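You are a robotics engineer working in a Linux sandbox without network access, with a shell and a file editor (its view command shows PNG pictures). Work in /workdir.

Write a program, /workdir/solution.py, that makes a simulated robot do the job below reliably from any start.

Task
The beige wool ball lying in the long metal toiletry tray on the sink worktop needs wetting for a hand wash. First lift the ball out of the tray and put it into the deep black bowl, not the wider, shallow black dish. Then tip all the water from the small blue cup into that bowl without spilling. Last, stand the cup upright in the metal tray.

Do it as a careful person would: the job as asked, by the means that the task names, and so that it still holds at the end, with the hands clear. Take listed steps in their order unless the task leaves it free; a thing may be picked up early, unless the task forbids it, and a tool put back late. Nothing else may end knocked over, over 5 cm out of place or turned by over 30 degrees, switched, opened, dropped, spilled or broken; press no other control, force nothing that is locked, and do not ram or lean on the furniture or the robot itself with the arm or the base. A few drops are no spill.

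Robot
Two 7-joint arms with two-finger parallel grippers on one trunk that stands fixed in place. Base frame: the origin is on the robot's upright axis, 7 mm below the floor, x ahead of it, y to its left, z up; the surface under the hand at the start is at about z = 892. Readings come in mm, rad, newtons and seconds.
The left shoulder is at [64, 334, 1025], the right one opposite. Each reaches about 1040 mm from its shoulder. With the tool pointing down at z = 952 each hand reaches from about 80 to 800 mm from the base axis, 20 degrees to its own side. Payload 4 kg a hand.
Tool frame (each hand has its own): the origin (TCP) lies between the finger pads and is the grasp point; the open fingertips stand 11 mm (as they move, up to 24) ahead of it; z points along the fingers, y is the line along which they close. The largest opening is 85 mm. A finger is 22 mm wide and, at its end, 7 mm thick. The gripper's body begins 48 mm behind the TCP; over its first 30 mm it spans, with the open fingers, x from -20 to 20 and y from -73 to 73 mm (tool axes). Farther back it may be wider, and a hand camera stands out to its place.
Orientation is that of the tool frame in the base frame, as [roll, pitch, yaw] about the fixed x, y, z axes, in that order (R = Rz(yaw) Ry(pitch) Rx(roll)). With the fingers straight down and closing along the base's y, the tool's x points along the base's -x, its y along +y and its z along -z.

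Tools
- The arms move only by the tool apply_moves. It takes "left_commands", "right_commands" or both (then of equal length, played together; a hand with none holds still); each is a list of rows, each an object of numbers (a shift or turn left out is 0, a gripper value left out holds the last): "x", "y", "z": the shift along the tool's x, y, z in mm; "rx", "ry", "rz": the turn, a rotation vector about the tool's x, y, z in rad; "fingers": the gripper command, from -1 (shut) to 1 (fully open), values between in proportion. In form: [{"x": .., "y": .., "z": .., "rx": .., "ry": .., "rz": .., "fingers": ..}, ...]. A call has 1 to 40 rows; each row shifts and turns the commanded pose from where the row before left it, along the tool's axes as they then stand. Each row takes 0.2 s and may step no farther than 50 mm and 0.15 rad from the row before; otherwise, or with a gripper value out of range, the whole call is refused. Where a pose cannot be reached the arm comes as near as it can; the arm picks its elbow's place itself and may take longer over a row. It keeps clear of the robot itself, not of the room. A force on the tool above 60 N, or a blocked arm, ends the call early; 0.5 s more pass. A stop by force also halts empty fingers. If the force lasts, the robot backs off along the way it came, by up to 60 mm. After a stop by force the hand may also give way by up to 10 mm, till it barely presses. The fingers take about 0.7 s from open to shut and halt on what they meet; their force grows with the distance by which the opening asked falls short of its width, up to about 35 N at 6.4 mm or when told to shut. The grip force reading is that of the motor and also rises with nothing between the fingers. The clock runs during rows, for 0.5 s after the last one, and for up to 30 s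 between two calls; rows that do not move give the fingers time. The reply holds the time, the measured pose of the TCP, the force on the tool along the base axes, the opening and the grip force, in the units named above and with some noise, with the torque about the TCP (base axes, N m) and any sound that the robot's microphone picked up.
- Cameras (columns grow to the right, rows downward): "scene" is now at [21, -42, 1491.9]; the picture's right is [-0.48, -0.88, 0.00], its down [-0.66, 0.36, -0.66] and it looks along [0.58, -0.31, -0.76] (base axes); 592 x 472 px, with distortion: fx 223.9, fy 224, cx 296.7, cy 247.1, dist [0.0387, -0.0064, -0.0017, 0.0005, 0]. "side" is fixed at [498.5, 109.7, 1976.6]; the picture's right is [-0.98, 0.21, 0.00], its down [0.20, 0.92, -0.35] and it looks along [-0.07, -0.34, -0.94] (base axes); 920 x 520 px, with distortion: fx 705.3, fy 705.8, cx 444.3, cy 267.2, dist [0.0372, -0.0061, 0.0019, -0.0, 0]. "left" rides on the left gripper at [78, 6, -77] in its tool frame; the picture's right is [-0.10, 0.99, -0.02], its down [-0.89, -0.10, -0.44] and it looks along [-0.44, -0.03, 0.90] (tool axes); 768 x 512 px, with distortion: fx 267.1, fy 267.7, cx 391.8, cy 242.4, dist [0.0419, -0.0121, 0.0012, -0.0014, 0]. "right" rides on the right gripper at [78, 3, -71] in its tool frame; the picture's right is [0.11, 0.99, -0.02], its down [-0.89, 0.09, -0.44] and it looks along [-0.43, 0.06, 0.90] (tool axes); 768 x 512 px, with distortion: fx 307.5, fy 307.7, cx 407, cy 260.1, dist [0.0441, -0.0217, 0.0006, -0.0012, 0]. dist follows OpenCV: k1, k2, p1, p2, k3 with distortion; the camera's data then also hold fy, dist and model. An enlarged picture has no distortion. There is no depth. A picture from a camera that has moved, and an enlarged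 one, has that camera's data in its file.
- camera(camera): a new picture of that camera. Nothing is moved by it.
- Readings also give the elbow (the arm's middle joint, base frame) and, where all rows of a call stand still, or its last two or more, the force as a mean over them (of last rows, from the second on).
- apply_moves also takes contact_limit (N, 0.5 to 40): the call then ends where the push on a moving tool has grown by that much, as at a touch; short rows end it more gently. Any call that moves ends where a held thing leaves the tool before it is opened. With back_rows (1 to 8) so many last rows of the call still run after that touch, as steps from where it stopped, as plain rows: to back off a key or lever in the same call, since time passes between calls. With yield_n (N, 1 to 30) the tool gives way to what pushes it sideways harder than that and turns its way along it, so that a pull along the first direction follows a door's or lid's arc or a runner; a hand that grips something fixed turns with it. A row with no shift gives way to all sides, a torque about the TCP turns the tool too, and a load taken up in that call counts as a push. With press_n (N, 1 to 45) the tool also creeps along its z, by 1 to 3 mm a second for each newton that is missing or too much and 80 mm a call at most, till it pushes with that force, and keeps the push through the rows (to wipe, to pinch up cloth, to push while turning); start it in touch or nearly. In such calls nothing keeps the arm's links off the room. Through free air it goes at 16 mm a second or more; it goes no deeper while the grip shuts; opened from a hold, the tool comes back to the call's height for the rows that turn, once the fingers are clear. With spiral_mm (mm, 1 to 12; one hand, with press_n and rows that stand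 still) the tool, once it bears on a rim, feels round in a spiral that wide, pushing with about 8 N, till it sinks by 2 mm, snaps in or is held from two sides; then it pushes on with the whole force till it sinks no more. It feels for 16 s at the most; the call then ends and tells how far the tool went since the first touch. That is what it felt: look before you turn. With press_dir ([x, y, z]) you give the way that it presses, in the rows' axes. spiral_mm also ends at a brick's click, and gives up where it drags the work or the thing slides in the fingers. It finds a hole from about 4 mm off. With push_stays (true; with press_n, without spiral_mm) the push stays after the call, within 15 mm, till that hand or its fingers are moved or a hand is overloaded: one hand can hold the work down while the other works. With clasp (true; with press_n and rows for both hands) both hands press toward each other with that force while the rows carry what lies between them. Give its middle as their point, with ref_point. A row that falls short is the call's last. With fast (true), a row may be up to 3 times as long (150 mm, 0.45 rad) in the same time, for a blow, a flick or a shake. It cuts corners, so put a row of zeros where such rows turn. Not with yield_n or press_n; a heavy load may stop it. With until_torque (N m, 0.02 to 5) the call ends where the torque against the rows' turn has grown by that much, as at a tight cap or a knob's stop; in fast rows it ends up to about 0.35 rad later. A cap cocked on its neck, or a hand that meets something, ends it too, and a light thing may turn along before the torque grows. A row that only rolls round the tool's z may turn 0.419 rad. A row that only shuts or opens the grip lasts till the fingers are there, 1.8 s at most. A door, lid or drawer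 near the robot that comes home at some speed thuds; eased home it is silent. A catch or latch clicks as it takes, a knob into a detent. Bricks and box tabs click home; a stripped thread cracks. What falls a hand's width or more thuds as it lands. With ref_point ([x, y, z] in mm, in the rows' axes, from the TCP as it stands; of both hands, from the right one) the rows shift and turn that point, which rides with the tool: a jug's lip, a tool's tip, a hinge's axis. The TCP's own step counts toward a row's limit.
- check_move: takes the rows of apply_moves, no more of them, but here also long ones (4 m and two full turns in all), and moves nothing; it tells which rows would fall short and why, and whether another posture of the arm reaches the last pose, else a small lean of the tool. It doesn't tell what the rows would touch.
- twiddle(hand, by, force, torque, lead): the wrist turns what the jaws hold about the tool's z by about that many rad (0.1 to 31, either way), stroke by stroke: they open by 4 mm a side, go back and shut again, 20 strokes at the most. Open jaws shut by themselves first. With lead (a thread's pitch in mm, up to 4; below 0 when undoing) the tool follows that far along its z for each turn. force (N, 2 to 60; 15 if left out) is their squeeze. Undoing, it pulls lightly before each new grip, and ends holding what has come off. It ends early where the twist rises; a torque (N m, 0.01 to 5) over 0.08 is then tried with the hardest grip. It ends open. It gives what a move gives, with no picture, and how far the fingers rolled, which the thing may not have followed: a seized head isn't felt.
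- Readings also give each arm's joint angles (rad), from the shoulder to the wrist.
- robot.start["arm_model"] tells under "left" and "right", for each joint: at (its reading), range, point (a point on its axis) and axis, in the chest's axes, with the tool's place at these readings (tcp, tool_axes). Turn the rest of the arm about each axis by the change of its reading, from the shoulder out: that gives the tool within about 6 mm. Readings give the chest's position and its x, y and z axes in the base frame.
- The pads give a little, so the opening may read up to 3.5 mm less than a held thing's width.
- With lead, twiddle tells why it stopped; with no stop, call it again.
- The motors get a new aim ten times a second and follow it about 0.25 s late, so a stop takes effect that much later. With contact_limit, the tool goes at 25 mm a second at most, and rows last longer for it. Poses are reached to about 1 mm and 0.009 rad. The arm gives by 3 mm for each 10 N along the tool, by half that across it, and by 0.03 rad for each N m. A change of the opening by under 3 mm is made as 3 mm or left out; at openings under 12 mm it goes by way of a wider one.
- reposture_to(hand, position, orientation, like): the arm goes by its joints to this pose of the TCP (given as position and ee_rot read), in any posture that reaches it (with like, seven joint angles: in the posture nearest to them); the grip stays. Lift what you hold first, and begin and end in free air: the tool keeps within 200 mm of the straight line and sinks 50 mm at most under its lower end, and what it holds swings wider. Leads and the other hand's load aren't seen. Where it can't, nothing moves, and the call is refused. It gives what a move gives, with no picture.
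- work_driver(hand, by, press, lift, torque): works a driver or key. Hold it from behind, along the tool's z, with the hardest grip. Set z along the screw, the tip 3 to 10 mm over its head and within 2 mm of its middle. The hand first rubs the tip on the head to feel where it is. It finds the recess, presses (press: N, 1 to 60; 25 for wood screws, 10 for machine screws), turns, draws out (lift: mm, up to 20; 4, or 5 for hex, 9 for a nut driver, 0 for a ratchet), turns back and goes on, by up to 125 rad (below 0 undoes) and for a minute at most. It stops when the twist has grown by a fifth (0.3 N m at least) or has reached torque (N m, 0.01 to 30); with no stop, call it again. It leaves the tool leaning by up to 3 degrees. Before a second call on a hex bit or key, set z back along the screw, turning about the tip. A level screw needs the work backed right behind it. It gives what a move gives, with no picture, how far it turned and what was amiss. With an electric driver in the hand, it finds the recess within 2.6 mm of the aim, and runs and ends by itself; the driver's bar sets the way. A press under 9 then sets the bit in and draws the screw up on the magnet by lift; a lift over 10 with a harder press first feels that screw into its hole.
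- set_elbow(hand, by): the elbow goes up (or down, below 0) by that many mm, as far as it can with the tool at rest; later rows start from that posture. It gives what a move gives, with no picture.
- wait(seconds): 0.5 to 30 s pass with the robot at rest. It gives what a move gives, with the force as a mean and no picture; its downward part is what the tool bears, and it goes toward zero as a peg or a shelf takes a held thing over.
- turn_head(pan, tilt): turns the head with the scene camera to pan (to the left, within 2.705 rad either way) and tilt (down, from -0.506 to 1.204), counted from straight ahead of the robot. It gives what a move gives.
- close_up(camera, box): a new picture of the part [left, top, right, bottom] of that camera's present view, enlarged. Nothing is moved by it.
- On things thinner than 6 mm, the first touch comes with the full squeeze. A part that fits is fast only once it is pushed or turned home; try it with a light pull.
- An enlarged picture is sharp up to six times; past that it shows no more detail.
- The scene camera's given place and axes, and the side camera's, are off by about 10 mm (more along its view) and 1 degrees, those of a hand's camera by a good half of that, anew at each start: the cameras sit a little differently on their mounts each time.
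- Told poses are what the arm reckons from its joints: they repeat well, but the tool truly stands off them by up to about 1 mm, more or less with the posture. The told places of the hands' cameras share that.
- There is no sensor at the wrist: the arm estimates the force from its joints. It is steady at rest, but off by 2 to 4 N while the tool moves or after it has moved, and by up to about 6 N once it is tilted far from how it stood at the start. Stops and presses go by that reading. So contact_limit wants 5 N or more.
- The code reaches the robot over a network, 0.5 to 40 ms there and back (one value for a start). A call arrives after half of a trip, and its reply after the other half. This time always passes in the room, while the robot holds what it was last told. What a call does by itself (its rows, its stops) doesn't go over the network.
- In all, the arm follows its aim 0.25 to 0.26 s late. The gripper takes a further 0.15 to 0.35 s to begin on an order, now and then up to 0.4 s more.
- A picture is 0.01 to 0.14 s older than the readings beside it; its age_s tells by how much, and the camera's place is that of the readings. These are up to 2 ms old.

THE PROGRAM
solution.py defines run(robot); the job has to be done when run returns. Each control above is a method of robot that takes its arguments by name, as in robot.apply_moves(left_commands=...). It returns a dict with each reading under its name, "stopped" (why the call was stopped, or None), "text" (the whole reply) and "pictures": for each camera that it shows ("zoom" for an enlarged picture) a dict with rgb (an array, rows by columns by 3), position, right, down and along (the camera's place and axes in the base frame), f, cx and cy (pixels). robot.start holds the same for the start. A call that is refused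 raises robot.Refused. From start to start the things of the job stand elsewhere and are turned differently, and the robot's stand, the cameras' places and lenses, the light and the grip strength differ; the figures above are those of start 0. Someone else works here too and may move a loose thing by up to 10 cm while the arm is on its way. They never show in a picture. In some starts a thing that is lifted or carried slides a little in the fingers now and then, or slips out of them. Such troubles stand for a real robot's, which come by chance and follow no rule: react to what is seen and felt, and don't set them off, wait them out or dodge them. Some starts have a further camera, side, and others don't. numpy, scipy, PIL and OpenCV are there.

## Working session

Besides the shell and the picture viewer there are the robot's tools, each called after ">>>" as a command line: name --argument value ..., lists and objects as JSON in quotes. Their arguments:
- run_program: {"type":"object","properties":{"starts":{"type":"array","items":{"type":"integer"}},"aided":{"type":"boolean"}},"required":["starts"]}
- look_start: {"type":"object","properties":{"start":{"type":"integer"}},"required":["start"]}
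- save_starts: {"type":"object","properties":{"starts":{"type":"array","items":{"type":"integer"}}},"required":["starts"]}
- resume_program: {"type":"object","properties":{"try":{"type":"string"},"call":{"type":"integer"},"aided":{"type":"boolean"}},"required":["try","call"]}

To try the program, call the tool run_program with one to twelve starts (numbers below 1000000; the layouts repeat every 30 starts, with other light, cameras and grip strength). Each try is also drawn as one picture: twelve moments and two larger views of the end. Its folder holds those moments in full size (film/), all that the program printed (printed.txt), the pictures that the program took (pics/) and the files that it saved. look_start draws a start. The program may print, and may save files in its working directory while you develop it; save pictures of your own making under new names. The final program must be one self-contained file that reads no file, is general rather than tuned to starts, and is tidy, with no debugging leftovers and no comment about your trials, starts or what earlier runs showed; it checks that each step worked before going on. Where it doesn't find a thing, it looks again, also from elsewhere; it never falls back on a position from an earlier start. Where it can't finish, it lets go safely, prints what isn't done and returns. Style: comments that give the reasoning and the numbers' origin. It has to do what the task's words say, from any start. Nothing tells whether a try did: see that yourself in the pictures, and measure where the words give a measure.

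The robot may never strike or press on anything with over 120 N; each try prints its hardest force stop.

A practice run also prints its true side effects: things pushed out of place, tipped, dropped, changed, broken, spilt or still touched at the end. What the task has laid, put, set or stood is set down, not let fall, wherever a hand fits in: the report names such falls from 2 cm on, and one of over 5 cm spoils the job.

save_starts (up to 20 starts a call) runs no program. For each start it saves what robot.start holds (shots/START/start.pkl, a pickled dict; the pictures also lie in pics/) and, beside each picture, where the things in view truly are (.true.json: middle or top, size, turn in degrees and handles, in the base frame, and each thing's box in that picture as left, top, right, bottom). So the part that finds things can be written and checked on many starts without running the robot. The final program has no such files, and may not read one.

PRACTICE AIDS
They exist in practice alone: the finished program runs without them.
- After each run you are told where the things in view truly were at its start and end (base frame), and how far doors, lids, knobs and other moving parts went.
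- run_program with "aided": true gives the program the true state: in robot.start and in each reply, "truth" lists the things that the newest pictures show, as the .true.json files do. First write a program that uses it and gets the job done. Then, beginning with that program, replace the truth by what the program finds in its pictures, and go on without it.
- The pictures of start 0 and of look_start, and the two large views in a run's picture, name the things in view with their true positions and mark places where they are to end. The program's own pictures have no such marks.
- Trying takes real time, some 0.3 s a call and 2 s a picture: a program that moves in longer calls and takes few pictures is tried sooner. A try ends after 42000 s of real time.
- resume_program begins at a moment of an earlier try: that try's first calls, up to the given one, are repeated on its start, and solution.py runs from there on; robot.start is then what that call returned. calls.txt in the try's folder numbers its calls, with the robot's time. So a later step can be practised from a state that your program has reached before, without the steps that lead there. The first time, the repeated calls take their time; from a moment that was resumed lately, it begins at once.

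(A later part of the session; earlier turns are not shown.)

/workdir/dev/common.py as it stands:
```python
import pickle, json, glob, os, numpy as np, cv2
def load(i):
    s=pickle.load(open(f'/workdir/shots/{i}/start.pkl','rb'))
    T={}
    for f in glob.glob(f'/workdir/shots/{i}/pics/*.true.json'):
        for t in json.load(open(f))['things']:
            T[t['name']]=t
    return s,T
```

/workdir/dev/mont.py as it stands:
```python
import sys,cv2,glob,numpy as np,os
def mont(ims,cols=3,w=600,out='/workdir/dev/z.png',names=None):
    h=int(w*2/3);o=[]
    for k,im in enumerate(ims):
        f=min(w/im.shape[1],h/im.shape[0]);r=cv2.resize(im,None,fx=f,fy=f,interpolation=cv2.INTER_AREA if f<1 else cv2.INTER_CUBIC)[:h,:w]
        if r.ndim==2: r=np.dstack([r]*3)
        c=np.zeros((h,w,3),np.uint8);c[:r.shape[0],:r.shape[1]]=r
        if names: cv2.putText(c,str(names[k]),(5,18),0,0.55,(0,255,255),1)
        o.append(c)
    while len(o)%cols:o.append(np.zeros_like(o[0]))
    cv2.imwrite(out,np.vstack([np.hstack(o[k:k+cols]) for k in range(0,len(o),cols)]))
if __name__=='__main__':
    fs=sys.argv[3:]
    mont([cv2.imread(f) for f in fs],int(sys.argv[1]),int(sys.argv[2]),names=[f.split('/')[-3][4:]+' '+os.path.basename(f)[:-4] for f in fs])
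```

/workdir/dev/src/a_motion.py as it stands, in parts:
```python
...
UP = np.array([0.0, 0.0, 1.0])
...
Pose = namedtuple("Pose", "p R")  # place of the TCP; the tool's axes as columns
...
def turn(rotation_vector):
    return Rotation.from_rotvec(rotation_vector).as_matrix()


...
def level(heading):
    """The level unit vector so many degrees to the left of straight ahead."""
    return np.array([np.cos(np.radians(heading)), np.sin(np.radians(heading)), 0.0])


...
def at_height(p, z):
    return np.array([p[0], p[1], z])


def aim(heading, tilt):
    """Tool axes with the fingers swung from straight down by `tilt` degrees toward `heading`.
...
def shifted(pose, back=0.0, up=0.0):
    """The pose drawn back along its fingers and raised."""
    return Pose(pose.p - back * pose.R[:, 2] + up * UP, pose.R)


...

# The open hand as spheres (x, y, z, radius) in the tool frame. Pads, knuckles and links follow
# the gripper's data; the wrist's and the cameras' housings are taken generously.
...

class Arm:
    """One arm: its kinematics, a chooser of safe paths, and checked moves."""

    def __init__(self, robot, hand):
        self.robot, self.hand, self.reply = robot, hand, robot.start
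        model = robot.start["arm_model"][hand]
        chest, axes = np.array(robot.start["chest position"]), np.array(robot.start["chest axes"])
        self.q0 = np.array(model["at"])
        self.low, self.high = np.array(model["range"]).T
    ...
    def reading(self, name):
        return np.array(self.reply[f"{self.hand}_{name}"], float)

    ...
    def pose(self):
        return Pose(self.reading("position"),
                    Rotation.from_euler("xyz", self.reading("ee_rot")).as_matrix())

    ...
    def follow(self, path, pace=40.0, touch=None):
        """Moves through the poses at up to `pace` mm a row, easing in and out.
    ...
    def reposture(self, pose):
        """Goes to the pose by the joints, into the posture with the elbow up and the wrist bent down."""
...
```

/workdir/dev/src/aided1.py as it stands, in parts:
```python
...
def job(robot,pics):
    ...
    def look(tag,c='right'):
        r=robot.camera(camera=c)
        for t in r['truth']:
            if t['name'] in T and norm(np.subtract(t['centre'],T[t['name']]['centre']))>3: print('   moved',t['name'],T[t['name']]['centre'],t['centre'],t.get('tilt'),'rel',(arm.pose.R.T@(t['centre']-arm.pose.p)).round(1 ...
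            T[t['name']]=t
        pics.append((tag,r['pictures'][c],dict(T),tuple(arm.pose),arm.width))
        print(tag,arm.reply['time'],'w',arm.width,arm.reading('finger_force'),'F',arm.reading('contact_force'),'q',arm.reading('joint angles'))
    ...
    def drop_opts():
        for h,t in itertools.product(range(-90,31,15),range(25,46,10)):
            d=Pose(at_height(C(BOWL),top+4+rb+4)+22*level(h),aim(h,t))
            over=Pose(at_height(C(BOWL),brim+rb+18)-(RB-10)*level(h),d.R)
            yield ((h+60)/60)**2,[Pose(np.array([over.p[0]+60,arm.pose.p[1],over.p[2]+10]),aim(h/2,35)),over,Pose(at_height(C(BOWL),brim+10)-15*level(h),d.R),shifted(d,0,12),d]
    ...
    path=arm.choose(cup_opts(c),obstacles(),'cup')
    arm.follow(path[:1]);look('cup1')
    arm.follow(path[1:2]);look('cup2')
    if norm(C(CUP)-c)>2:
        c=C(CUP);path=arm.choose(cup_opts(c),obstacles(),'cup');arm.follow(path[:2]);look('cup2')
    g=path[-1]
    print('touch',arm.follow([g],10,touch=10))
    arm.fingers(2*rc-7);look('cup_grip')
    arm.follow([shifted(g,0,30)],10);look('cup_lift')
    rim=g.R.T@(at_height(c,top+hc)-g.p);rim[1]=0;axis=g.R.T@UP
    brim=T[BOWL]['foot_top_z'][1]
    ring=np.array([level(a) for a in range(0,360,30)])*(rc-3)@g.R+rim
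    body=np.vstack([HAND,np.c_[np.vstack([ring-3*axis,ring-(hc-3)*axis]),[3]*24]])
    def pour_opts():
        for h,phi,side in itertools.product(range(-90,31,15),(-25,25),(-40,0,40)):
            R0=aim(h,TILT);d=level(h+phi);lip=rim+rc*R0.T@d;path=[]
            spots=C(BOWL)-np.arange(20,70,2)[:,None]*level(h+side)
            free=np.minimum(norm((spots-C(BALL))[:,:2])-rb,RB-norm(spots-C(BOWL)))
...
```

View /workdir/dev/z.png

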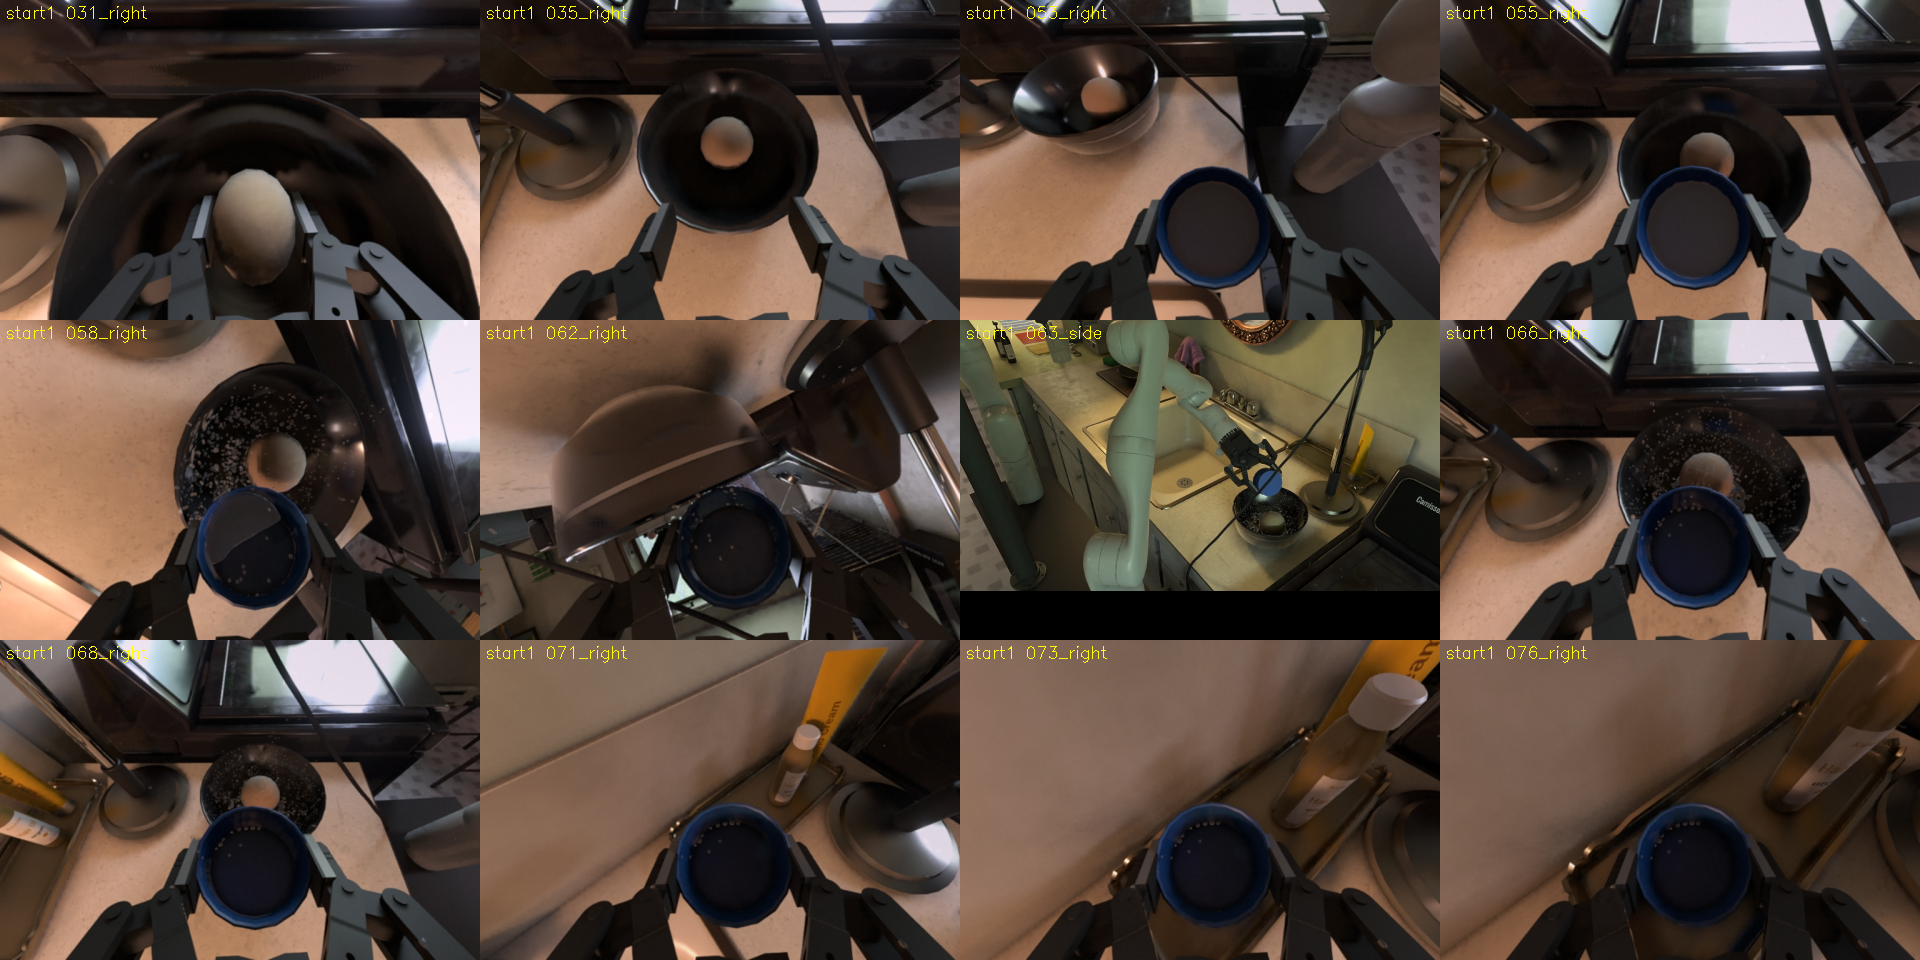

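```bash
cd /workdir/dev; python3 -c "
import cv2,numpy as np
o=[]
for f,x in (('058',240),('066',150)):
    a=cv2.imread(f'../runs/005_start1/pics/{f}_right.png')[30:480,x:x+480]
    o.append(cv2.resize((255*(a/255.)**0.6).astype('uint8'),None,fx=2,fy=2,interpolation=cv2.INTER_CUBIC))
cv2.imwrite('z.png',np.hstack(o))"; cat ../runs/005_start1/calls.txt | tr '\n' ';'
```

```text
1 3.4 s apply_moves;2 9.1 s apply_moves;3 13.3 s reposture_to;4 13.4 s camera;5 15.7 s apply_moves;6 15.7 s camera;7 19.3 s apply_moves;8 19.3 s camera;9 20.1 s set_elbow;10 23.7 s apply_moves;11 23.7 s camera;12 26.0 s apply_moves;13 26.0 s camera;14 29.4 s apply_moves;15 30.7 s apply_moves;16 30.7 s camera;17 33.1 s apply_moves;18 33.1 s camera;19 35.7 s apply_moves;20 35.8 s camera;21 38.3 s apply_moves;22 38.3 s camera;23 40.9 s apply_moves;24 42.0 s apply_moves;25 42.1 s camera;26 43.6 s apply_moves;27 46.3 s apply_moves;28 46.4 s camera;29 47.5 s apply_moves;30 50.0 s apply_moves;31 51.8 s set_elbow;32 51.9 s camera;33 54.7 s apply_moves;34 54.7 s camera;35 56.4 s apply_moves;36 56.5 s camera;37 59.2 s apply_moves;38 61.1 s apply_moves;39 61.1 s camera;40 62.8 s apply_moves;41 62.9 s camera;42 65.5 s apply_moves;43 65.5 s camera;44 69.6 s apply_moves;45 69.7 s camera;46 75.2 s apply_moves;47 75.2 s camera;48 81.0 s apply_moves;49 82.5 s apply_moves;50 82.5 s camera;51 82.6 s camera;52 89.1 s apply_moves;53 89.2 s camera;54 90.9 s apply_moves;55 90.9 s camera;56 94.9 s apply_moves;57 95.0 s camera;58 97.1 s apply_moves;59 97.1 s camera;60 100.3 s apply_moves;61 100.4 s camera;62 101.7 s apply_moves;63 104.2 s apply_moves;64 104.2 s camera;
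```

View /workdir/dev/z.png

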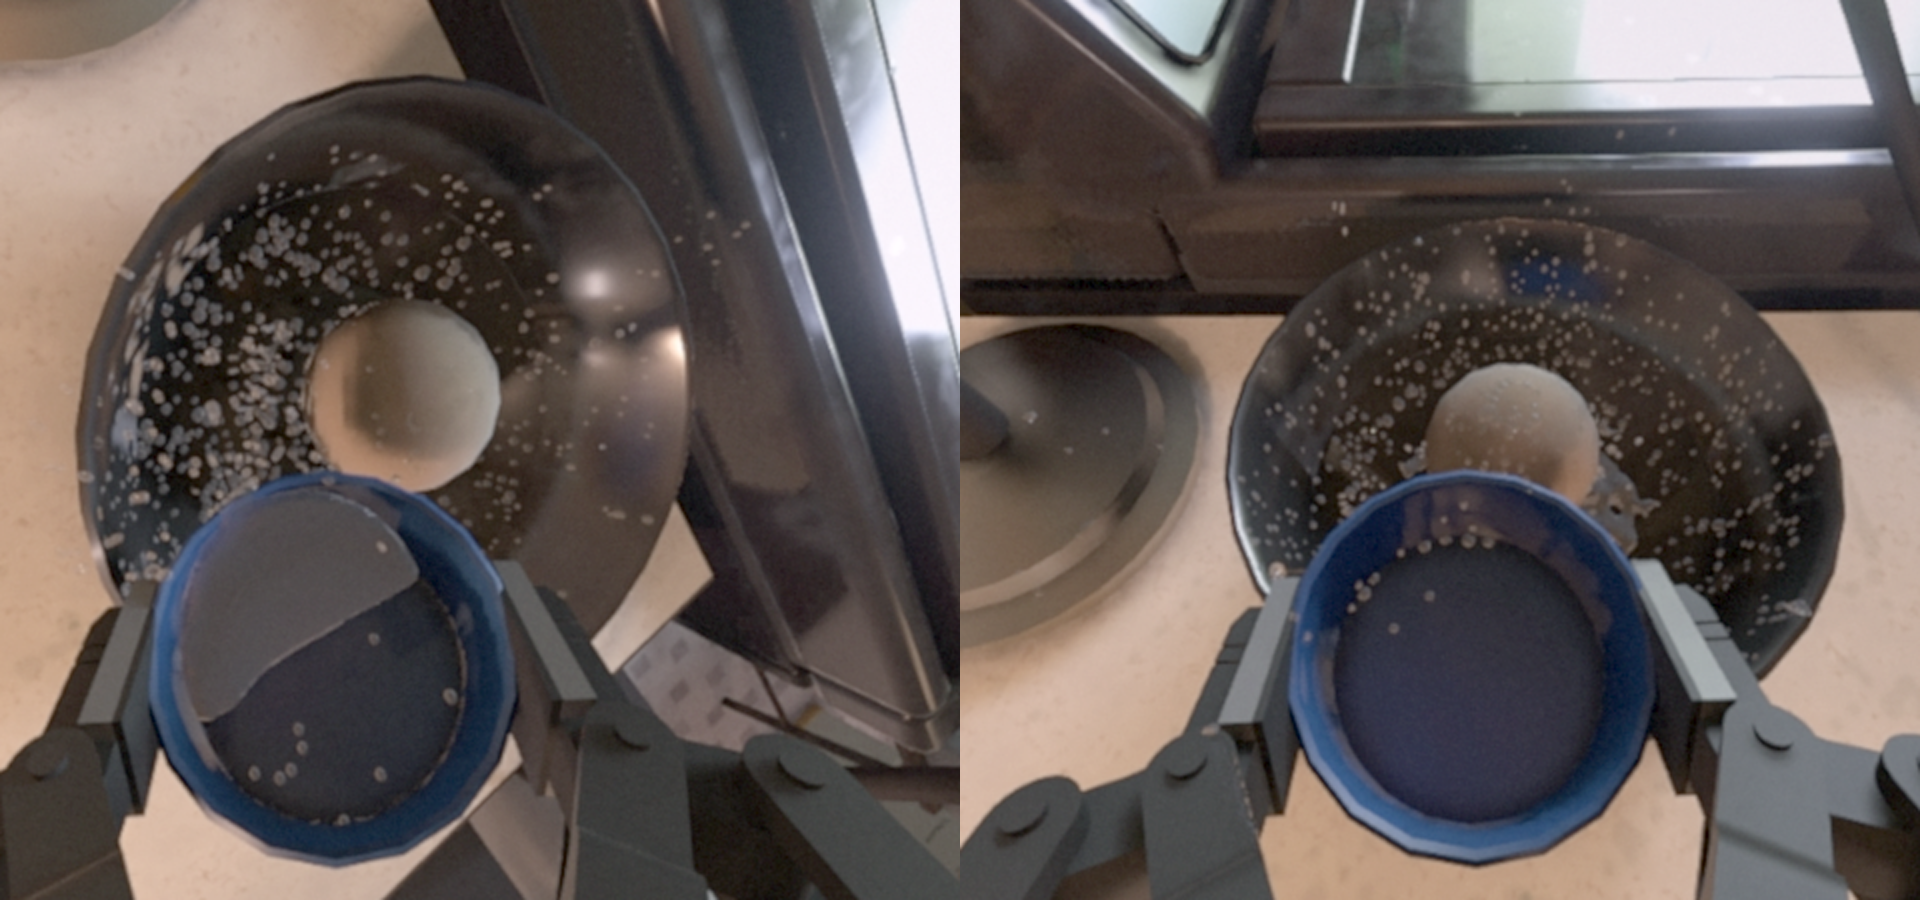

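```bash
cd /workdir/dev; python3 - <<'E'
from common import *
s,T=load(1)
head=f'''
np.set_printoptions(precision=2,suppress=True,linewidth=200)
def run(robot):
    print('arm_model' in robot.start, list(robot.start['pictures']))
    robot.start.setdefault('arm_model',{s['arm_model']!r})
'''
body='''    arm=Arm(robot,'right')
    def st():
        T={t['name']:t for t in robot.camera(camera='right')['truth']}
        print(arm.pose.p,arm.reading('contact_force'),arm.reading('wrist_torque'),T['black bowl']['centre'],T['black bowl']['tilt'],T['wool dryer ball']['centre'],arm.reply['stopped'])
    R=arm.pose.R;st()
    for p in [(443,-335,982),(443,-365,963),(443,-380,948),(443,-390,937),(443,-397,929),(443,-402,924)]:
        arm.follow([Pose(np.array(p,float),R)],20);st()
    robot.close_up(camera='side',box=[470,200,720,440]);robot.close_up(camera='scene',box=[230,170,350,270])
    for z in (920,916,912):
        arm.follow([Pose(np.array((443,-402,z),float),R)],20,touch=7);st()
    robot.close_up(camera='side',box=[470,200,720,440]);robot.close_up(camera='scene',box=[230,170,350,270])
'''
open('../solution.py','w').write(open('src/a_motion.py').read()+head+body)
E
```

```text
(no output)
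```

>>> resume_program --try "005_start1" --call 21 --aided true

```text
start 1: the program ran to its end; ended at 51 s after 23 calls; force stops 0; side effects: black bowl is still touched; wool dryer ball is still touched; picture: runs/006_start1/film.png
truly, at the start (base frame, mm): wool dryer ball middle [813.0, -235.0, 907.0], turned 124.0 degrees; black bowl middle [443.0, -380.0, 912.0], turned -114.0 degrees; detergent cup middle [291.0, -191.0, 886.0], turned -20.0 degrees; silver tray middle [804.0, -325.0, 879.0], turned 178.0 degrees; hair dryer cord middle [338.0, -379.0, 895.0]; hair dryer stand middle [660.0, -394.0, 1144.0], turned 177.0 degrees; hair dryer middle [672.0, -385.0, 1435.0], turned 159.0 degrees; faucet spout middle [797.0, 109.0, 969.0], turned to 0.0 degrees (shut -40.0, open 40.0); washing machine power button middle [599.0, -732.0, 1009.0], slid to -0.0 (shut 0.0, open 4.0)
truly, at the end (base frame, mm): wool dryer ball middle [444.0, -403.0, 918.0], turned 54.0 degrees; black bowl middle [439.0, -401.0, 912.0], turned -117.0 degrees; detergent cup middle [291.0, -191.0, 886.0], turned -20.0 degrees; silver tray middle [804.0, -325.0, 879.0], turned 178.0 degrees; hair dryer cord middle [338.0, -379.0, 895.0]; hair drawer middle [435.0, -319.0, 745.0], slid to 0.0 (shut 0.0, open 357.0); hair dryer stand middle [660.0, -394.0, 1144.0], turned 177.0 degrees; hair oil bottle middle [795.0, -353.0, 940.0], turned -112.0 degrees; hand cream tube middle [807.0, -411.0, 963.0], turned -127.0 degrees; washing machine power button middle [599.0, -732.0, 1009.0], slid to -0.0 (shut 0.0, open 4.0)
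truly, parts that move: faucet spout turns from -40 (shut) to 40 (open) degrees: 0 at the start, 0 to 0 on the way, 0 at the end; washing machine power button slides from 0 (shut) to 4 (open) mm: -0 at the start, -0 to -0 on the way, -0 at the end; cold tap turns from 0 (shut) to 120 (open) degrees: 0 at the start, 0 to 0 on the way, 0 at the end; hot tap turns from 0 (shut) to 120 (open) degrees: 0 at the start, 0 to 0 on the way, 0 at the end; hair drawer slides from 0 (shut) to 357 (open) mm: 0 at the start, 0 to 0 on the way, 0 at the end
True []
[ 443.7 -301.3 1004.7] [-1.  -0.9 -1. ] [-0.1  -0.14  0.39] [443.0, -380.0, 912.0] 0 [443.0, -305.0, 1000.0] None
[ 442.3 -334.9  981. ] [ 0.3  1.8 -2.7] [-0.49 -0.24  0.14] [443.0, -380.0, 912.0] 0 [442.0, -338.0, 977.0] None
[ 443.4 -364.9  962.9] [ 0.5  0.3 -0.8] [0.04 0.02 0.15] [443.0, -380.0, 912.0] 0 [443.0, -368.0, 959.0] None
[ 442.9 -379.7  948.2] [ 0.1  1.3 -0.5] [-0.04 -0.04  0.05] [443.0, -380.0, 912.0] 0 [443.0, -383.0, 944.0] None
[ 443.9 -390.1  937.2] [0.  1.4 0. ] [-0.03  0.11  0.28] [443.0, -380.0, 912.0] 0 [444.0, -393.0, 933.0] None
[ 443.5 -396.2  930.4] [-0.9  3.   4.3] [ 0.12 -0.02  0.21] [442.0, -382.0, 912.0] 0 [444.0, -399.0, 926.0] None
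[ 443.4 -400.9  925. ] [0.  3.3 8.2] [ 0.83 -0.11  0.23] [441.0, -392.0, 920.0] 9 [443.0, -404.0, 921.0] None
[ 443.7 -399.6  925.2] [-2.   0.4  4.6] [ 0.66 -0.18  0.29] [438.0, -396.0, 916.0] 4 [444.0, -403.0, 921.0] stopped in row 4 (right hand): the force on the tool changed by as much as was asked; the commanded pose now lies on the row's line, as far along as the tool got
[ 444.2 -399.3  924.8] [-0.5  0.2 -1.8] [-0.06 -0.1   0.18] [439.0, -400.0, 912.0] 0 [444.0, -402.0, 920.0] stopped in row 3 (right hand): the force on the tool changed by as much as was asked; the commanded pose now lies on the row's line, as far along as the tool got
[ 443.9 -399.5  922.3] [ 0.1  0.7 -2.5] [-0.33  0.01  0.07] [439.0, -400.0, 912.0] 0 [444.0, -402.0, 918.0] stopped in row 3 (right hand): the force on the tool changed by as much as was asked; the commanded pose now lies on the row's line, as far along as the tool got
```

```bash
cd /workdir/dev; python3 mont.py 3 600 $(ls ../runs/006_start1/pics/*zoom.png | head -2)  $(ls ../runs/006_start1/pics/*right.png | tail -5 | head -1)
```

```text
(no output)
```

View /workdir/dev/z.png

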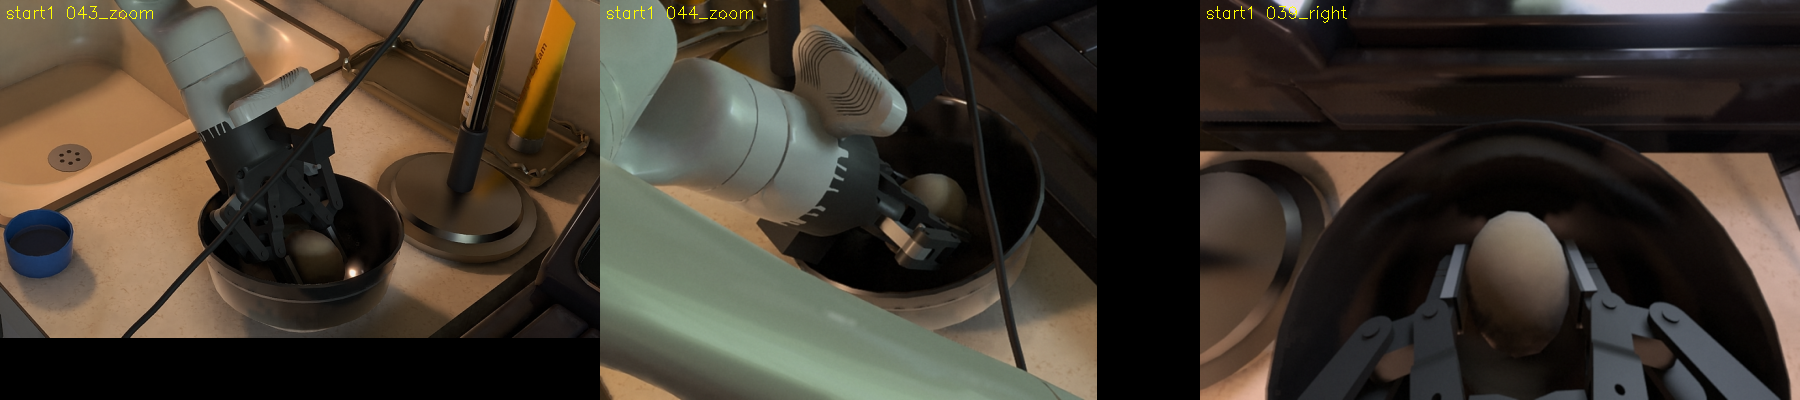

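```bash
cd /workdir/dev; python3 - <<'E'
body='''
np.set_printoptions(precision=2,suppress=True,linewidth=200)
import pickle
def run(robot):
    arm,left=Arm(robot,'right'),Arm(robot,'left')
    out=[]
    arm.follow([Pose(np.array([560.,-150,1080]),aim(0,50))])
    left.reposture(Pose(np.array([480.,230,1090]),aim(-90,90)))
    for R in (aim(0,50),aim(0,50)@turn([0,0,np.pi/2])):
        arm.follow([Pose(np.array([560.,-150,1080]),R)])
        v=robot.camera(camera='left')['pictures']['left']
        d=arm.pose.p-arm.pose.R[:,2]*90-v['position'];z=d@v['along'];u=v['cx']+v['f']*d@v['right']/z;w=v['cy']+v['f']*d@v['down']/z
        print(u,w,z)
        k=v['f']*140/z
        out.append((robot.close_up(camera='left',box=[int(u-k),int(max(w-k,0)),int(u+k),int(w+k)])['pictures']['zoom'],tuple(arm.pose)))
    pickle.dump(out,open('hand.pkl','wb'))
'''
open('../solution.py','w').write(open('src/a_motion.py').read()+body)
E
```

```text
(no output)
```

>>> resume_program --try "005_start1" --call 7 --aided true

```text
start 1: the program ran to its end; ended at 30 s after 8 calls; force stops 0; side effects: none; picture: runs/007_start1/film.png
truly, at the start (base frame, mm): wool dryer ball middle [813.0, -235.0, 907.0], turned 124.0 degrees; black bowl middle [443.0, -380.0, 912.0], turned -114.0 degrees; detergent cup middle [291.0, -191.0, 886.0], turned -20.0 degrees; silver tray middle [804.0, -325.0, 879.0], turned 178.0 degrees; hair dryer cord middle [338.0, -379.0, 895.0]; hair dryer stand middle [660.0, -394.0, 1144.0], turned 177.0 degrees; hair dryer middle [672.0, -385.0, 1435.0], turned 159.0 degrees; faucet spout middle [797.0, 109.0, 969.0], turned to 0.0 degrees (shut -40.0, open 40.0); washing machine power button middle [599.0, -732.0, 1009.0],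 slid to -0.0 (shut 0.0, open 4.0)
truly, at the end (base frame, mm): wool dryer ball middle [813.0, -235.0, 907.0], turned 124.0 degrees; black bowl middle [443.0, -380.0, 912.0], turned -114.0 degrees; detergent cup middle [291.0, -191.0, 886.0], turned -20.0 degrees; silver tray middle [804.0, -325.0, 879.0], turned 178.0 degrees; hair dryer stand middle [660.0, -394.0, 1144.0], turned 177.0 degrees; hair oil bottle middle [795.0, -353.0, 940.0], turned -112.0 degrees; faucet spout middle [797.0, 109.0, 969.0], turned to 0.0 degrees (shut -40.0, open 40.0); hair dryer cord middle [338.0, -379.0, 895.0]; hand cream tube middle [807.0, -411.0, 963.0], turned -127.0 degrees; cold tap middle [851.0, 52.0, 911.0], turned to 0.0 degrees (shut 0.0, open 120.0); hair drawer middle [435.0, -319.0, 745.0], slid to 0.0 (shut 0.0, open 357.0); face cloth middle [836.0, 413.0, 1028.0], its own corners [[855.0, 473.0, 965.0], [791.0, 422.0, 962.0], [814.0, 351.0, 977.0], [875.0, 411.0, 961.0]], 30% lying open; hot tap middle [858.0, 170.0, 911.0], turned to 0.0 degrees (shut 0.0, open 120.0); body lotion bottle middle [835.0, 413.0, 979.0], turned -83.0 degrees; hair dryer middle [672.0, -385.0, 1435.0], turned 159.0 degrees; sink stopper middle [867.0, 248.0, 881.0], turned -177.0 degrees
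truly, parts that move: faucet spout turns from -40 (shut) to 40 (open) degrees: 0 at the start, 0 to 0 on the way, 0 at the end; washing machine power button slides from 0 (shut) to 4 (open) mm: -0 at the start, -0 to -0 on the way, -0 at the end; cold tap turns from 0 (shut) to 120 (open) degrees: 0 at the start, 0 to 0 on the way, 0 at the end; hair drawer slides from 0 (shut) to 357 (open) mm: 0 at the start, 0 to 0 on the way, 0 at the end; hot tap turns from 0 (shut) to 120 (open) degrees: 0 at the start, 0 to 0 on the way, 0 at the end
392.9222254539167 126.14034571043548 430.2845381793546
392.5219754617738 125.74274881331621 430.7578146654454
```

```bash
cd /workdir/dev; python3 - <<'E'
import pickle,numpy as np,cv2
out=pickle.load(open('../runs/007_start1/hand.pkl','rb'));o=[]
for k,(v,(p,R)) in enumerate(out):
    zs=np.arange(-240,40,1/3.);xs=np.arange(120,-100,-1/3.)
    P=p+zs[None,:,None]*R[:,2]+xs[:,None,None]*R[:,k]-v['position']
    z=P@v['along'];u=v['cx']+v['f']*(P@v['right'])/z;w=v['cy']+v['f']*(P@v['down'])/z
    im=cv2.remap(v['rgb'][:,:,::-1].copy(),u.astype('f4'),w.astype('f4'),cv2.INTER_CUBIC);im=(255*(im/255.)**0.5).astype('uint8')
    for a in range(-240,40,20):
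        cv2.line(im,((a+240)*3,0),((a+240)*3,12),(0,255,0));cv2.putText(im,str(a),((a+240)*3,24),0,0.4,(0,255,255))
        for b in range(-100,121,20): cv2.circle(im,((a+240)*3,(120-b)*3),1,(0,255,0),-1)
    for b in range(-100,121,20): cv2.putText(im,str(b),(2,(120-b)*3),0,0.4,(0,255,255))
    o.append(im)
cv2.imwrite('z.png',np.hstack(o))
E
```

```text
(no output)
```

View /workdir/dev/z.png

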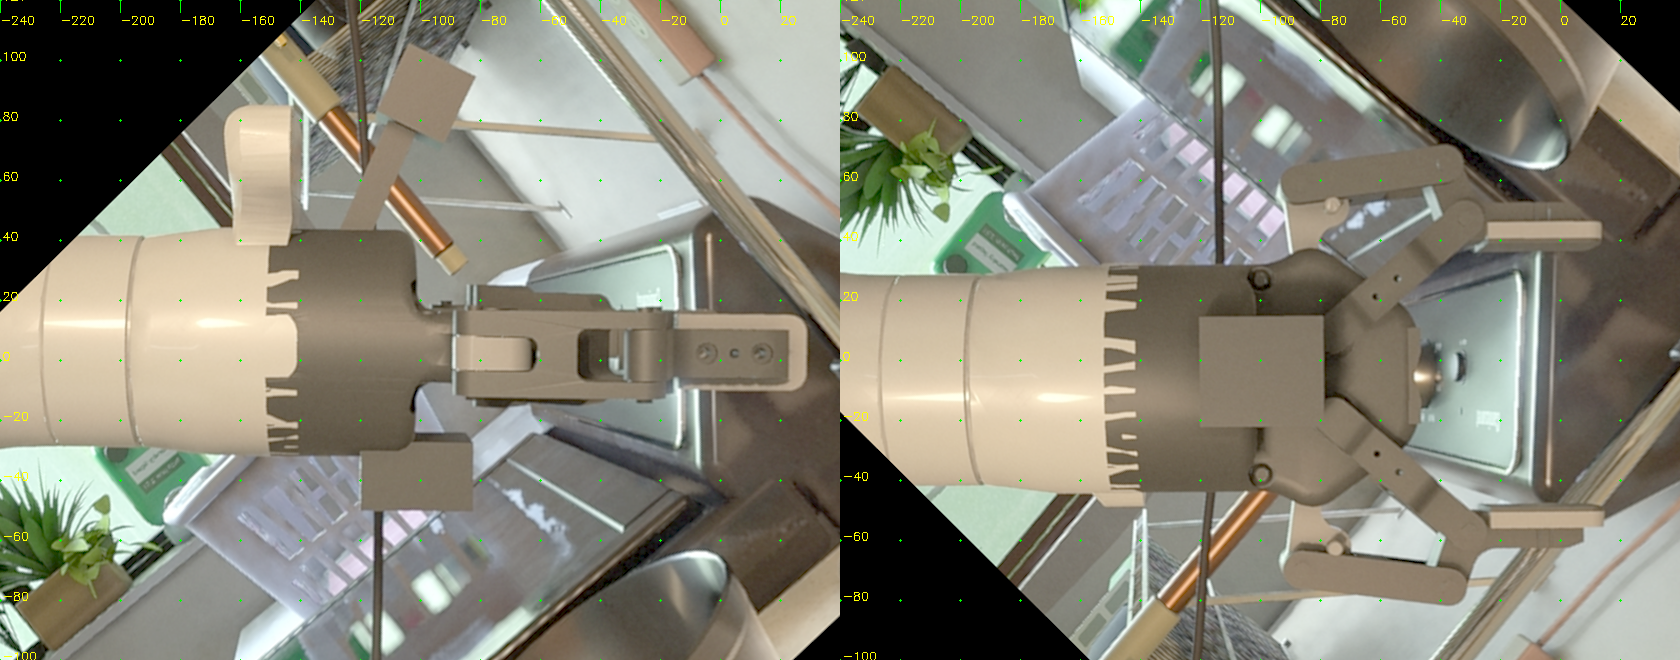

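```bash
cd /workdir/dev; python3 - <<'E'
s=open('src/a_motion.py').read()
a=s.index("# The open hand as spheres");b=s.index("class Arm")
s=s[:a]+'''# The open hand as spheres (x, y, z, radius) in the tool frame, from the gripper's data and from
# its outline as the other hand's camera shows it: pads, knuckles, links, palm, the block under
# the base and the wrist's camera housing on both sides; then base, wrist and hand camera.
HAND = np.array(
    [(x, side * y, z, r) for side in (-1, 1) for x, y, z, r in (
        (0, 44, 5, 11), (0, 44, -15, 11), (0, 59, -40, 14), (0, 59, -62, 13), (0, 57, -85, 13),
        (0, 30, -62, 20), (-45, 8, -96, 14), (-45, 8, -112, 14), (60, 28, -157, 21))]
    + [(0, 0, z, 40) for z in range(-125, -320, -38)] + [(82, 0, -96, 26)], float)


'''+s[b:]
open('src/a_motion.py','w').write(s)
body='''
np.set_printoptions(precision=2,suppress=True,linewidth=200)
def run(robot):
    arm=Arm(robot,'right')
    def st():
        T={t['name']:t for t in robot.camera(camera='side')['truth']}
        print(arm.pose.p,arm.reading('contact_force'),arm.reading('wrist_torque'),T['hair dryer cord'],arm.reply['stopped'])
    R=arm.pose.R
    for p in [(443,-300,1110),(443,-350,1110),(443,-390,1110),(443,-420,1100),(443,-450,1090),(443,-480,1090),(443,-300,1110)]:
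        arm.follow([Pose(np.array(p,float),R)],20,touch=8);st()
'''
open('../solution.py','w').write(s+body)
E
```

```text
(no output)
```

>>> resume_program --try "005_start1" --call 21 --aided true

```text
start 1: the program ran to its end; ended at 62 s after 14 calls; force stops 0; side effects: wool dryer ball is still touched; picture: runs/008_start1/film.png
truly, at the start (base frame, mm): wool dryer ball middle [813.0, -235.0, 907.0], turned 124.0 degrees; black bowl middle [443.0, -380.0, 912.0], turned -114.0 degrees; detergent cup middle [291.0, -191.0, 886.0], turned -20.0 degrees; silver tray middle [804.0, -325.0, 879.0], turned 178.0 degrees; hair dryer cord middle [338.0, -379.0, 895.0]; hair dryer stand middle [660.0, -394.0, 1144.0], turned 177.0 degrees; hair dryer middle [672.0, -385.0, 1435.0], turned 159.0 degrees; faucet spout middle [797.0, 109.0, 969.0], turned to 0.0 degrees (shut -40.0, open 40.0); washing machine power button middle [599.0, -732.0, 1009.0], slid to -0.0 (shut 0.0, open 4.0)
truly, at the end (base frame, mm): wool dryer ball middle [442.0, -303.0, 1105.0], turned 56.0 degrees; black bowl middle [443.0, -380.0, 912.0], turned -114.0 degrees; detergent cup middle [291.0, -191.0, 886.0], turned -20.0 degrees; silver tray middle [804.0, -325.0, 879.0], turned 178.0 degrees; hair dryer cord middle [333.0, -423.0, 895.0]; hair dryer stand middle [660.0, -394.0, 1144.0], turned 177.0 degrees; hair drawer middle [435.0, -319.0, 745.0], slid to 0.0 (shut 0.0, open 357.0); hair oil bottle middle [795.0, -353.0, 940.0], turned -112.0 degrees; hand cream tube middle [807.0, -411.0, 963.0], turned -127.0 degrees; hair dryer middle [671.0, -383.0, 1436.0], turned 158.0 degrees
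truly, parts that move: faucet spout turns from -40 (shut) to 40 (open) degrees: 0 at the start, 0 to 0 on the way, 0 at the end; washing machine power button slides from 0 (shut) to 4 (open) mm: -0 at the start, -0 to -0 on the way, -0 at the end; hair drawer slides from 0 (shut) to 357 (open) mm: 0 at the start, 0 to 0 on the way, 0 at the end; washer lid turns from 0 (shut) to 66 (open) degrees: -0 at the start, -0 to -0 on the way, -0 at the end
[ 442.8 -299.9 1109.7] [-0.7  0.5 -2.9] [-0.23 -0.13 -0.04] {'name': 'hair dryer cord', 'centre': [338.0, -379.0, 895.0], 'corners': [[609.0, -465.0, 1357.0], [609.0, -465.0, 1357.0], [217.0, -340.0, 825.0], [217.0, -350.0, 378.0]], 'top_z': 1357.0} None
[ 442.6 -349.5 1109.7] [-0.7  2.  -1.3] [-0.4  -0.11  0.18] {'name': 'hair dryer cord', 'centre': [338.0, -379.0, 895.0], 'corners': [[609.0, -465.0, 1357.0], [609.0, -465.0, 1357.0], [217.0, -340.0, 825.0], [217.0, -350.0, 378.0]], 'top_z': 1357.0} None
[ 443.1 -390.6 1109.8] [-0.9  0.4 -1. ] [-0.05 -0.05  0.27] {'name': 'hair dryer cord', 'centre': [337.0, -385.0, 895.0], 'corners': [[608.0, -464.0, 1357.0], [608.0, -464.0, 1357.0], [218.0, -340.0, 826.0], [219.0, -349.0, 379.0]], 'top_z': 1357.0} None
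[ 443.1 -419.4 1100.4] [-1.   1.3 -1.1] [-0.02 -0.17  0.15] {'name': 'hair dryer cord', 'centre': [337.0, -398.0, 897.0], 'corners': [[608.0, -464.0, 1357.0], [608.0, -464.0, 1357.0], [219.0, -349.0, 831.0], [219.0, -351.0, 852.0]], 'top_z': 1357.0} None
[ 443.3 -450.1 1089.5] [-0.7  2.2 -1.1] [-0.07 -0.12  0.28] {'name': 'hair dryer cord', 'centre': [337.0, -417.0, 899.0], 'corners': [[608.0, -464.0, 1357.0], [608.0, -464.0, 1357.0], [219.0, -361.0, 388.0], [220.0, -374.0, 856.0]], 'top_z': 1357.0} None
[ 443.  -479.8 1090.7] [ 0.5  2.1 -1.6] [-0.02  0.11 -0.05] {'name': 'hair dryer cord', 'centre': [336.0, -437.0, 903.0], 'corners': [[608.0, -465.0, 1358.0], [608.0, -465.0, 1358.0], [218.0, -374.0, 392.0], [220.0, -400.0, 859.0]], 'top_z': 1358.0} None
[ 442.4 -299.9 1110.1] [-1.  -1.1  0.2] [ 0.19 -0.2   0.29] {'name': 'hair dryer cord', 'centre': [333.0, -423.0, 895.0], 'corners': [[607.0, -466.0, 1363.0], [607.0, -466.0, 1363.0], [213.0, -390.0, 374.0], [212.0, -413.0, 842.0]], 'top_z': 1363.0} None
```

```bash
cd /workdir/dev; python3 - <<'E'
s=open('src/aided1.py').read()
s=s.replace("range(25,46,10)","range(15,31,5)").replace("+22*level(h)","+34*level(h)").replace("top+4+rb+4","top+4+rb+6").replace(">16,p[",">23,p[")
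s=s.replace("    rim=g.R.T@","    arm.follow([Pose(np.array([330.,-100,top+150]),aim(-60,TILT))],15);look('away');print(g.R.T@(at_height(c,top+hc)-g.p),g.R.T@UP);return\n    rim=g.R.T@")
s=s.replace("arm.follow([shifted(g,0,30)],10)","arm.follow([shifted(g,0,110)],15)")
open('../solution.py','w').write(open('src/a_motion.py').read()+s)
E
```

```text
(no output)
```

>>> run_program --starts '[0]' --aided true

```text
start 0: the program ran to its end; ended at 71 s after 43 calls; force stops 0; side effects: detergent cup is still touched; picture: runs/009_start0/film.png
truly, at the start (base frame, mm): wool dryer ball middle [801.0, -220.0, 928.0], turned -75.0 degrees; black bowl middle [416.0, -239.0, 933.0], turned 94.0 degrees; detergent cup middle [262.0, -272.0, 907.0], turned 138.0 degrees; silver tray middle [796.0, -310.0, 900.0], turned 178.0 degrees; hair dryer cord middle [325.0, -371.0, 916.0]; hair dryer switch middle [624.0, -381.0, 1464.0], slid to 0.0 (shut 0.0, open 23.0); hair dryer stand middle [649.0, -382.0, 1166.0], turned 177.0 degrees; hair dryer middle [662.0, -373.0, 1460.0], turned 160.0 degrees
truly, at the end (base frame, mm): wool dryer ball middle [425.0, -272.0, 930.0], turned -133.0 degrees; black bowl middle [416.0, -239.0, 933.0], turned 94.0 degrees; detergent cup middle [333.0, -104.0, 1032.0], turned 128.0 degrees; silver tray middle [796.0, -310.0, 900.0], turned 178.0 degrees; hair dryer cord middle [325.0, -371.0, 916.0]; hair drawer middle [422.0, -310.0, 765.0], slid to 0.0 (shut 0.0, open 360.0); hair dryer stand middle [649.0, -382.0, 1166.0], turned 177.0 degrees
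truly, parts that move: hair dryer switch slides from 0 (shut) to 23 (open) mm: 0 at the start, 0 to 0 on the way, 0 at the end; faucet spout turns from -40 (shut) to 40 (open) degrees: 0 at the start, 0 to 0 on the way, 0 at the end; cold tap turns from 0 (shut) to 120 (open) degrees: 0 at the start, 0 to 0 on the way, 0 at the end; hot tap turns from 0 (shut) to 120 (open) degrees: 0 at the start, 0 to 0 on the way, 0 at the end; hair drawer slides from 0 (shut) to 360 (open) mm: 0 at the start, 0 to 0 on the way, 0 at the end
25.1
left_position: [330.0, 400.0, 1220.3]
left_ee_rot: [-3.14, -0.003, -1.945]
left_contact_force: [0.3, -1.2, 0.2]
left_wrist_torque: [0.21, -0.13, -0.11]
left_width: 85.1
left_finger_force: 0 [ 1.11 -0.11  0.51  1.78  0.48  0.7  -0.58]
  plan ball: #18 of 56/56 cost 0.3 head -20 tilt 40 room [167.  83. 162. 221. 149.  48.] play 0.76 miss 0.0 travel 1.6
ball1 27.8 w 85.1 0.0 F [ 1.4  3.1 -2.1] q [ 0.7   0.67  0.66  1.23 -0.02  0.76 -0.61]
ball2 29.4 w 85.1 0.0 F [ 1.3  2.8 -1.9] q [ 0.68  0.75  0.65  1.31 -0.04  0.6  -0.64]
touch False
ball_grip 35.0 w 51.2 6.5 F [0.9 1.9 2.8] q [ 0.61  0.86  0.61  1.26 -0.06  0.53 -0.62]
   moved wool dryer ball [803.0, -221.0, 928.0] [761.0, -206.0, 1046.0] 1 rel [-1.8 -0.1  5.5]
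ball_lift 37.3 w 50.9 4.9 F [ 1.5  1.6 -2.9] q [ 0.7   0.67  0.65  1.23 -0.    0.76 -0.62]
  plan bowl: #4 of 33/36 cost 2.8 head -75 tilt 15 room [  6.  83.  60. 133.  73.  86.] play 0.57 miss 0.0 travel 3.1
   moved wool dryer ball [761.0, -206.0, 1046.0] [457.0, -205.0, 1028.0] 5 rel [-2.  -0.6  6.2]
ball_via 40.1 w 50.9 5.6 F [ 1.6  1.4 -3.7] q [ 1.7   0.28  1.21  1.94  0.38  0.89 -1.41]
   moved wool dryer ball [457.0, -205.0, 1028.0] [396.0, -161.0, 1020.0] 26 rel [-1.8 -0.3  5.5]
ball_over 42.7 w 50.9 5.6 F [ 1.1  1.7 -0.4] q [ 1.48  0.39  1.16  1.7  -0.1   1.31 -1.63]
touch False [ 0.1  -0.06  0.6 ]
   moved wool dryer ball [396.0, -161.0, 1020.0] [425.0, -272.0, 930.0] 25 rel [-1.5 -0.1  5.9]
ball_in 46.7 w 50.9 5.3 F [-1.4  1.6 -0.3] q [ 1.18  0.45  1.1   1.96 -0.16  0.93 -1.34]
ball_done 50.7 w 76.8 0.1 F [-0.3  1.3 -1.4] q [ 1.48  0.39  1.15  1.7  -0.09  1.31 -1.64]
lane 55.7 w 84.8 0.1 F [ 1.7  3.2 -1.6] q [ 1.58  0.23  1.03  1.93  0.47  0.93 -1.5 ]
  plan cup: #6 of 2/15 cost 7.9 head -50 tilt 55 room [ 35.  83.  34.  28.  44. 331.] play 0.05 miss 0.0 travel 2.4
cup1 58.1 w 84.8 0.0 F [ 1.8  1.  -0.8] q [ 2.28  0.14  0.86  2.23  0.59  1.53 -2.49]
cup2 59.8 w 84.8 0.2 F [ 0.1  1.1 -2.5] q [ 2.13  0.42  0.85  2.39  0.53  1.1  -2.51]
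touch False
cup_grip 64.6 w 67.5 33.9 F [ 1.3  0.9 -1.7] q [ 2.02  0.57  0.82  2.47  0.55  0.86 -2.54]
   moved detergent cup [262.0, -272.0, 907.0] [263.0, -273.0, 1017.0] 0 rel [-4.7  0.2  9.5]
cup_lift 67.3 w 67.5 34.1 F [ 0.8  3.1 -2.3] q [ 2.22  0.15  0.9   2.33  0.65  1.4  -2.51]
   moved detergent cup [263.0, -273.0, 1017.0] [333.0, -104.0, 1032.0] 0 rel [-4.7  0.1  9.2]
away 71.0 w 67.5 34.2 F [ 1.1  1.6 -2.6] q [ 1.8   0.63  0.86  1.65  0.39  1.51 -2.09]
[ 7.21 -0.   -0.16] [ 0.82  0.   -0.57]
```

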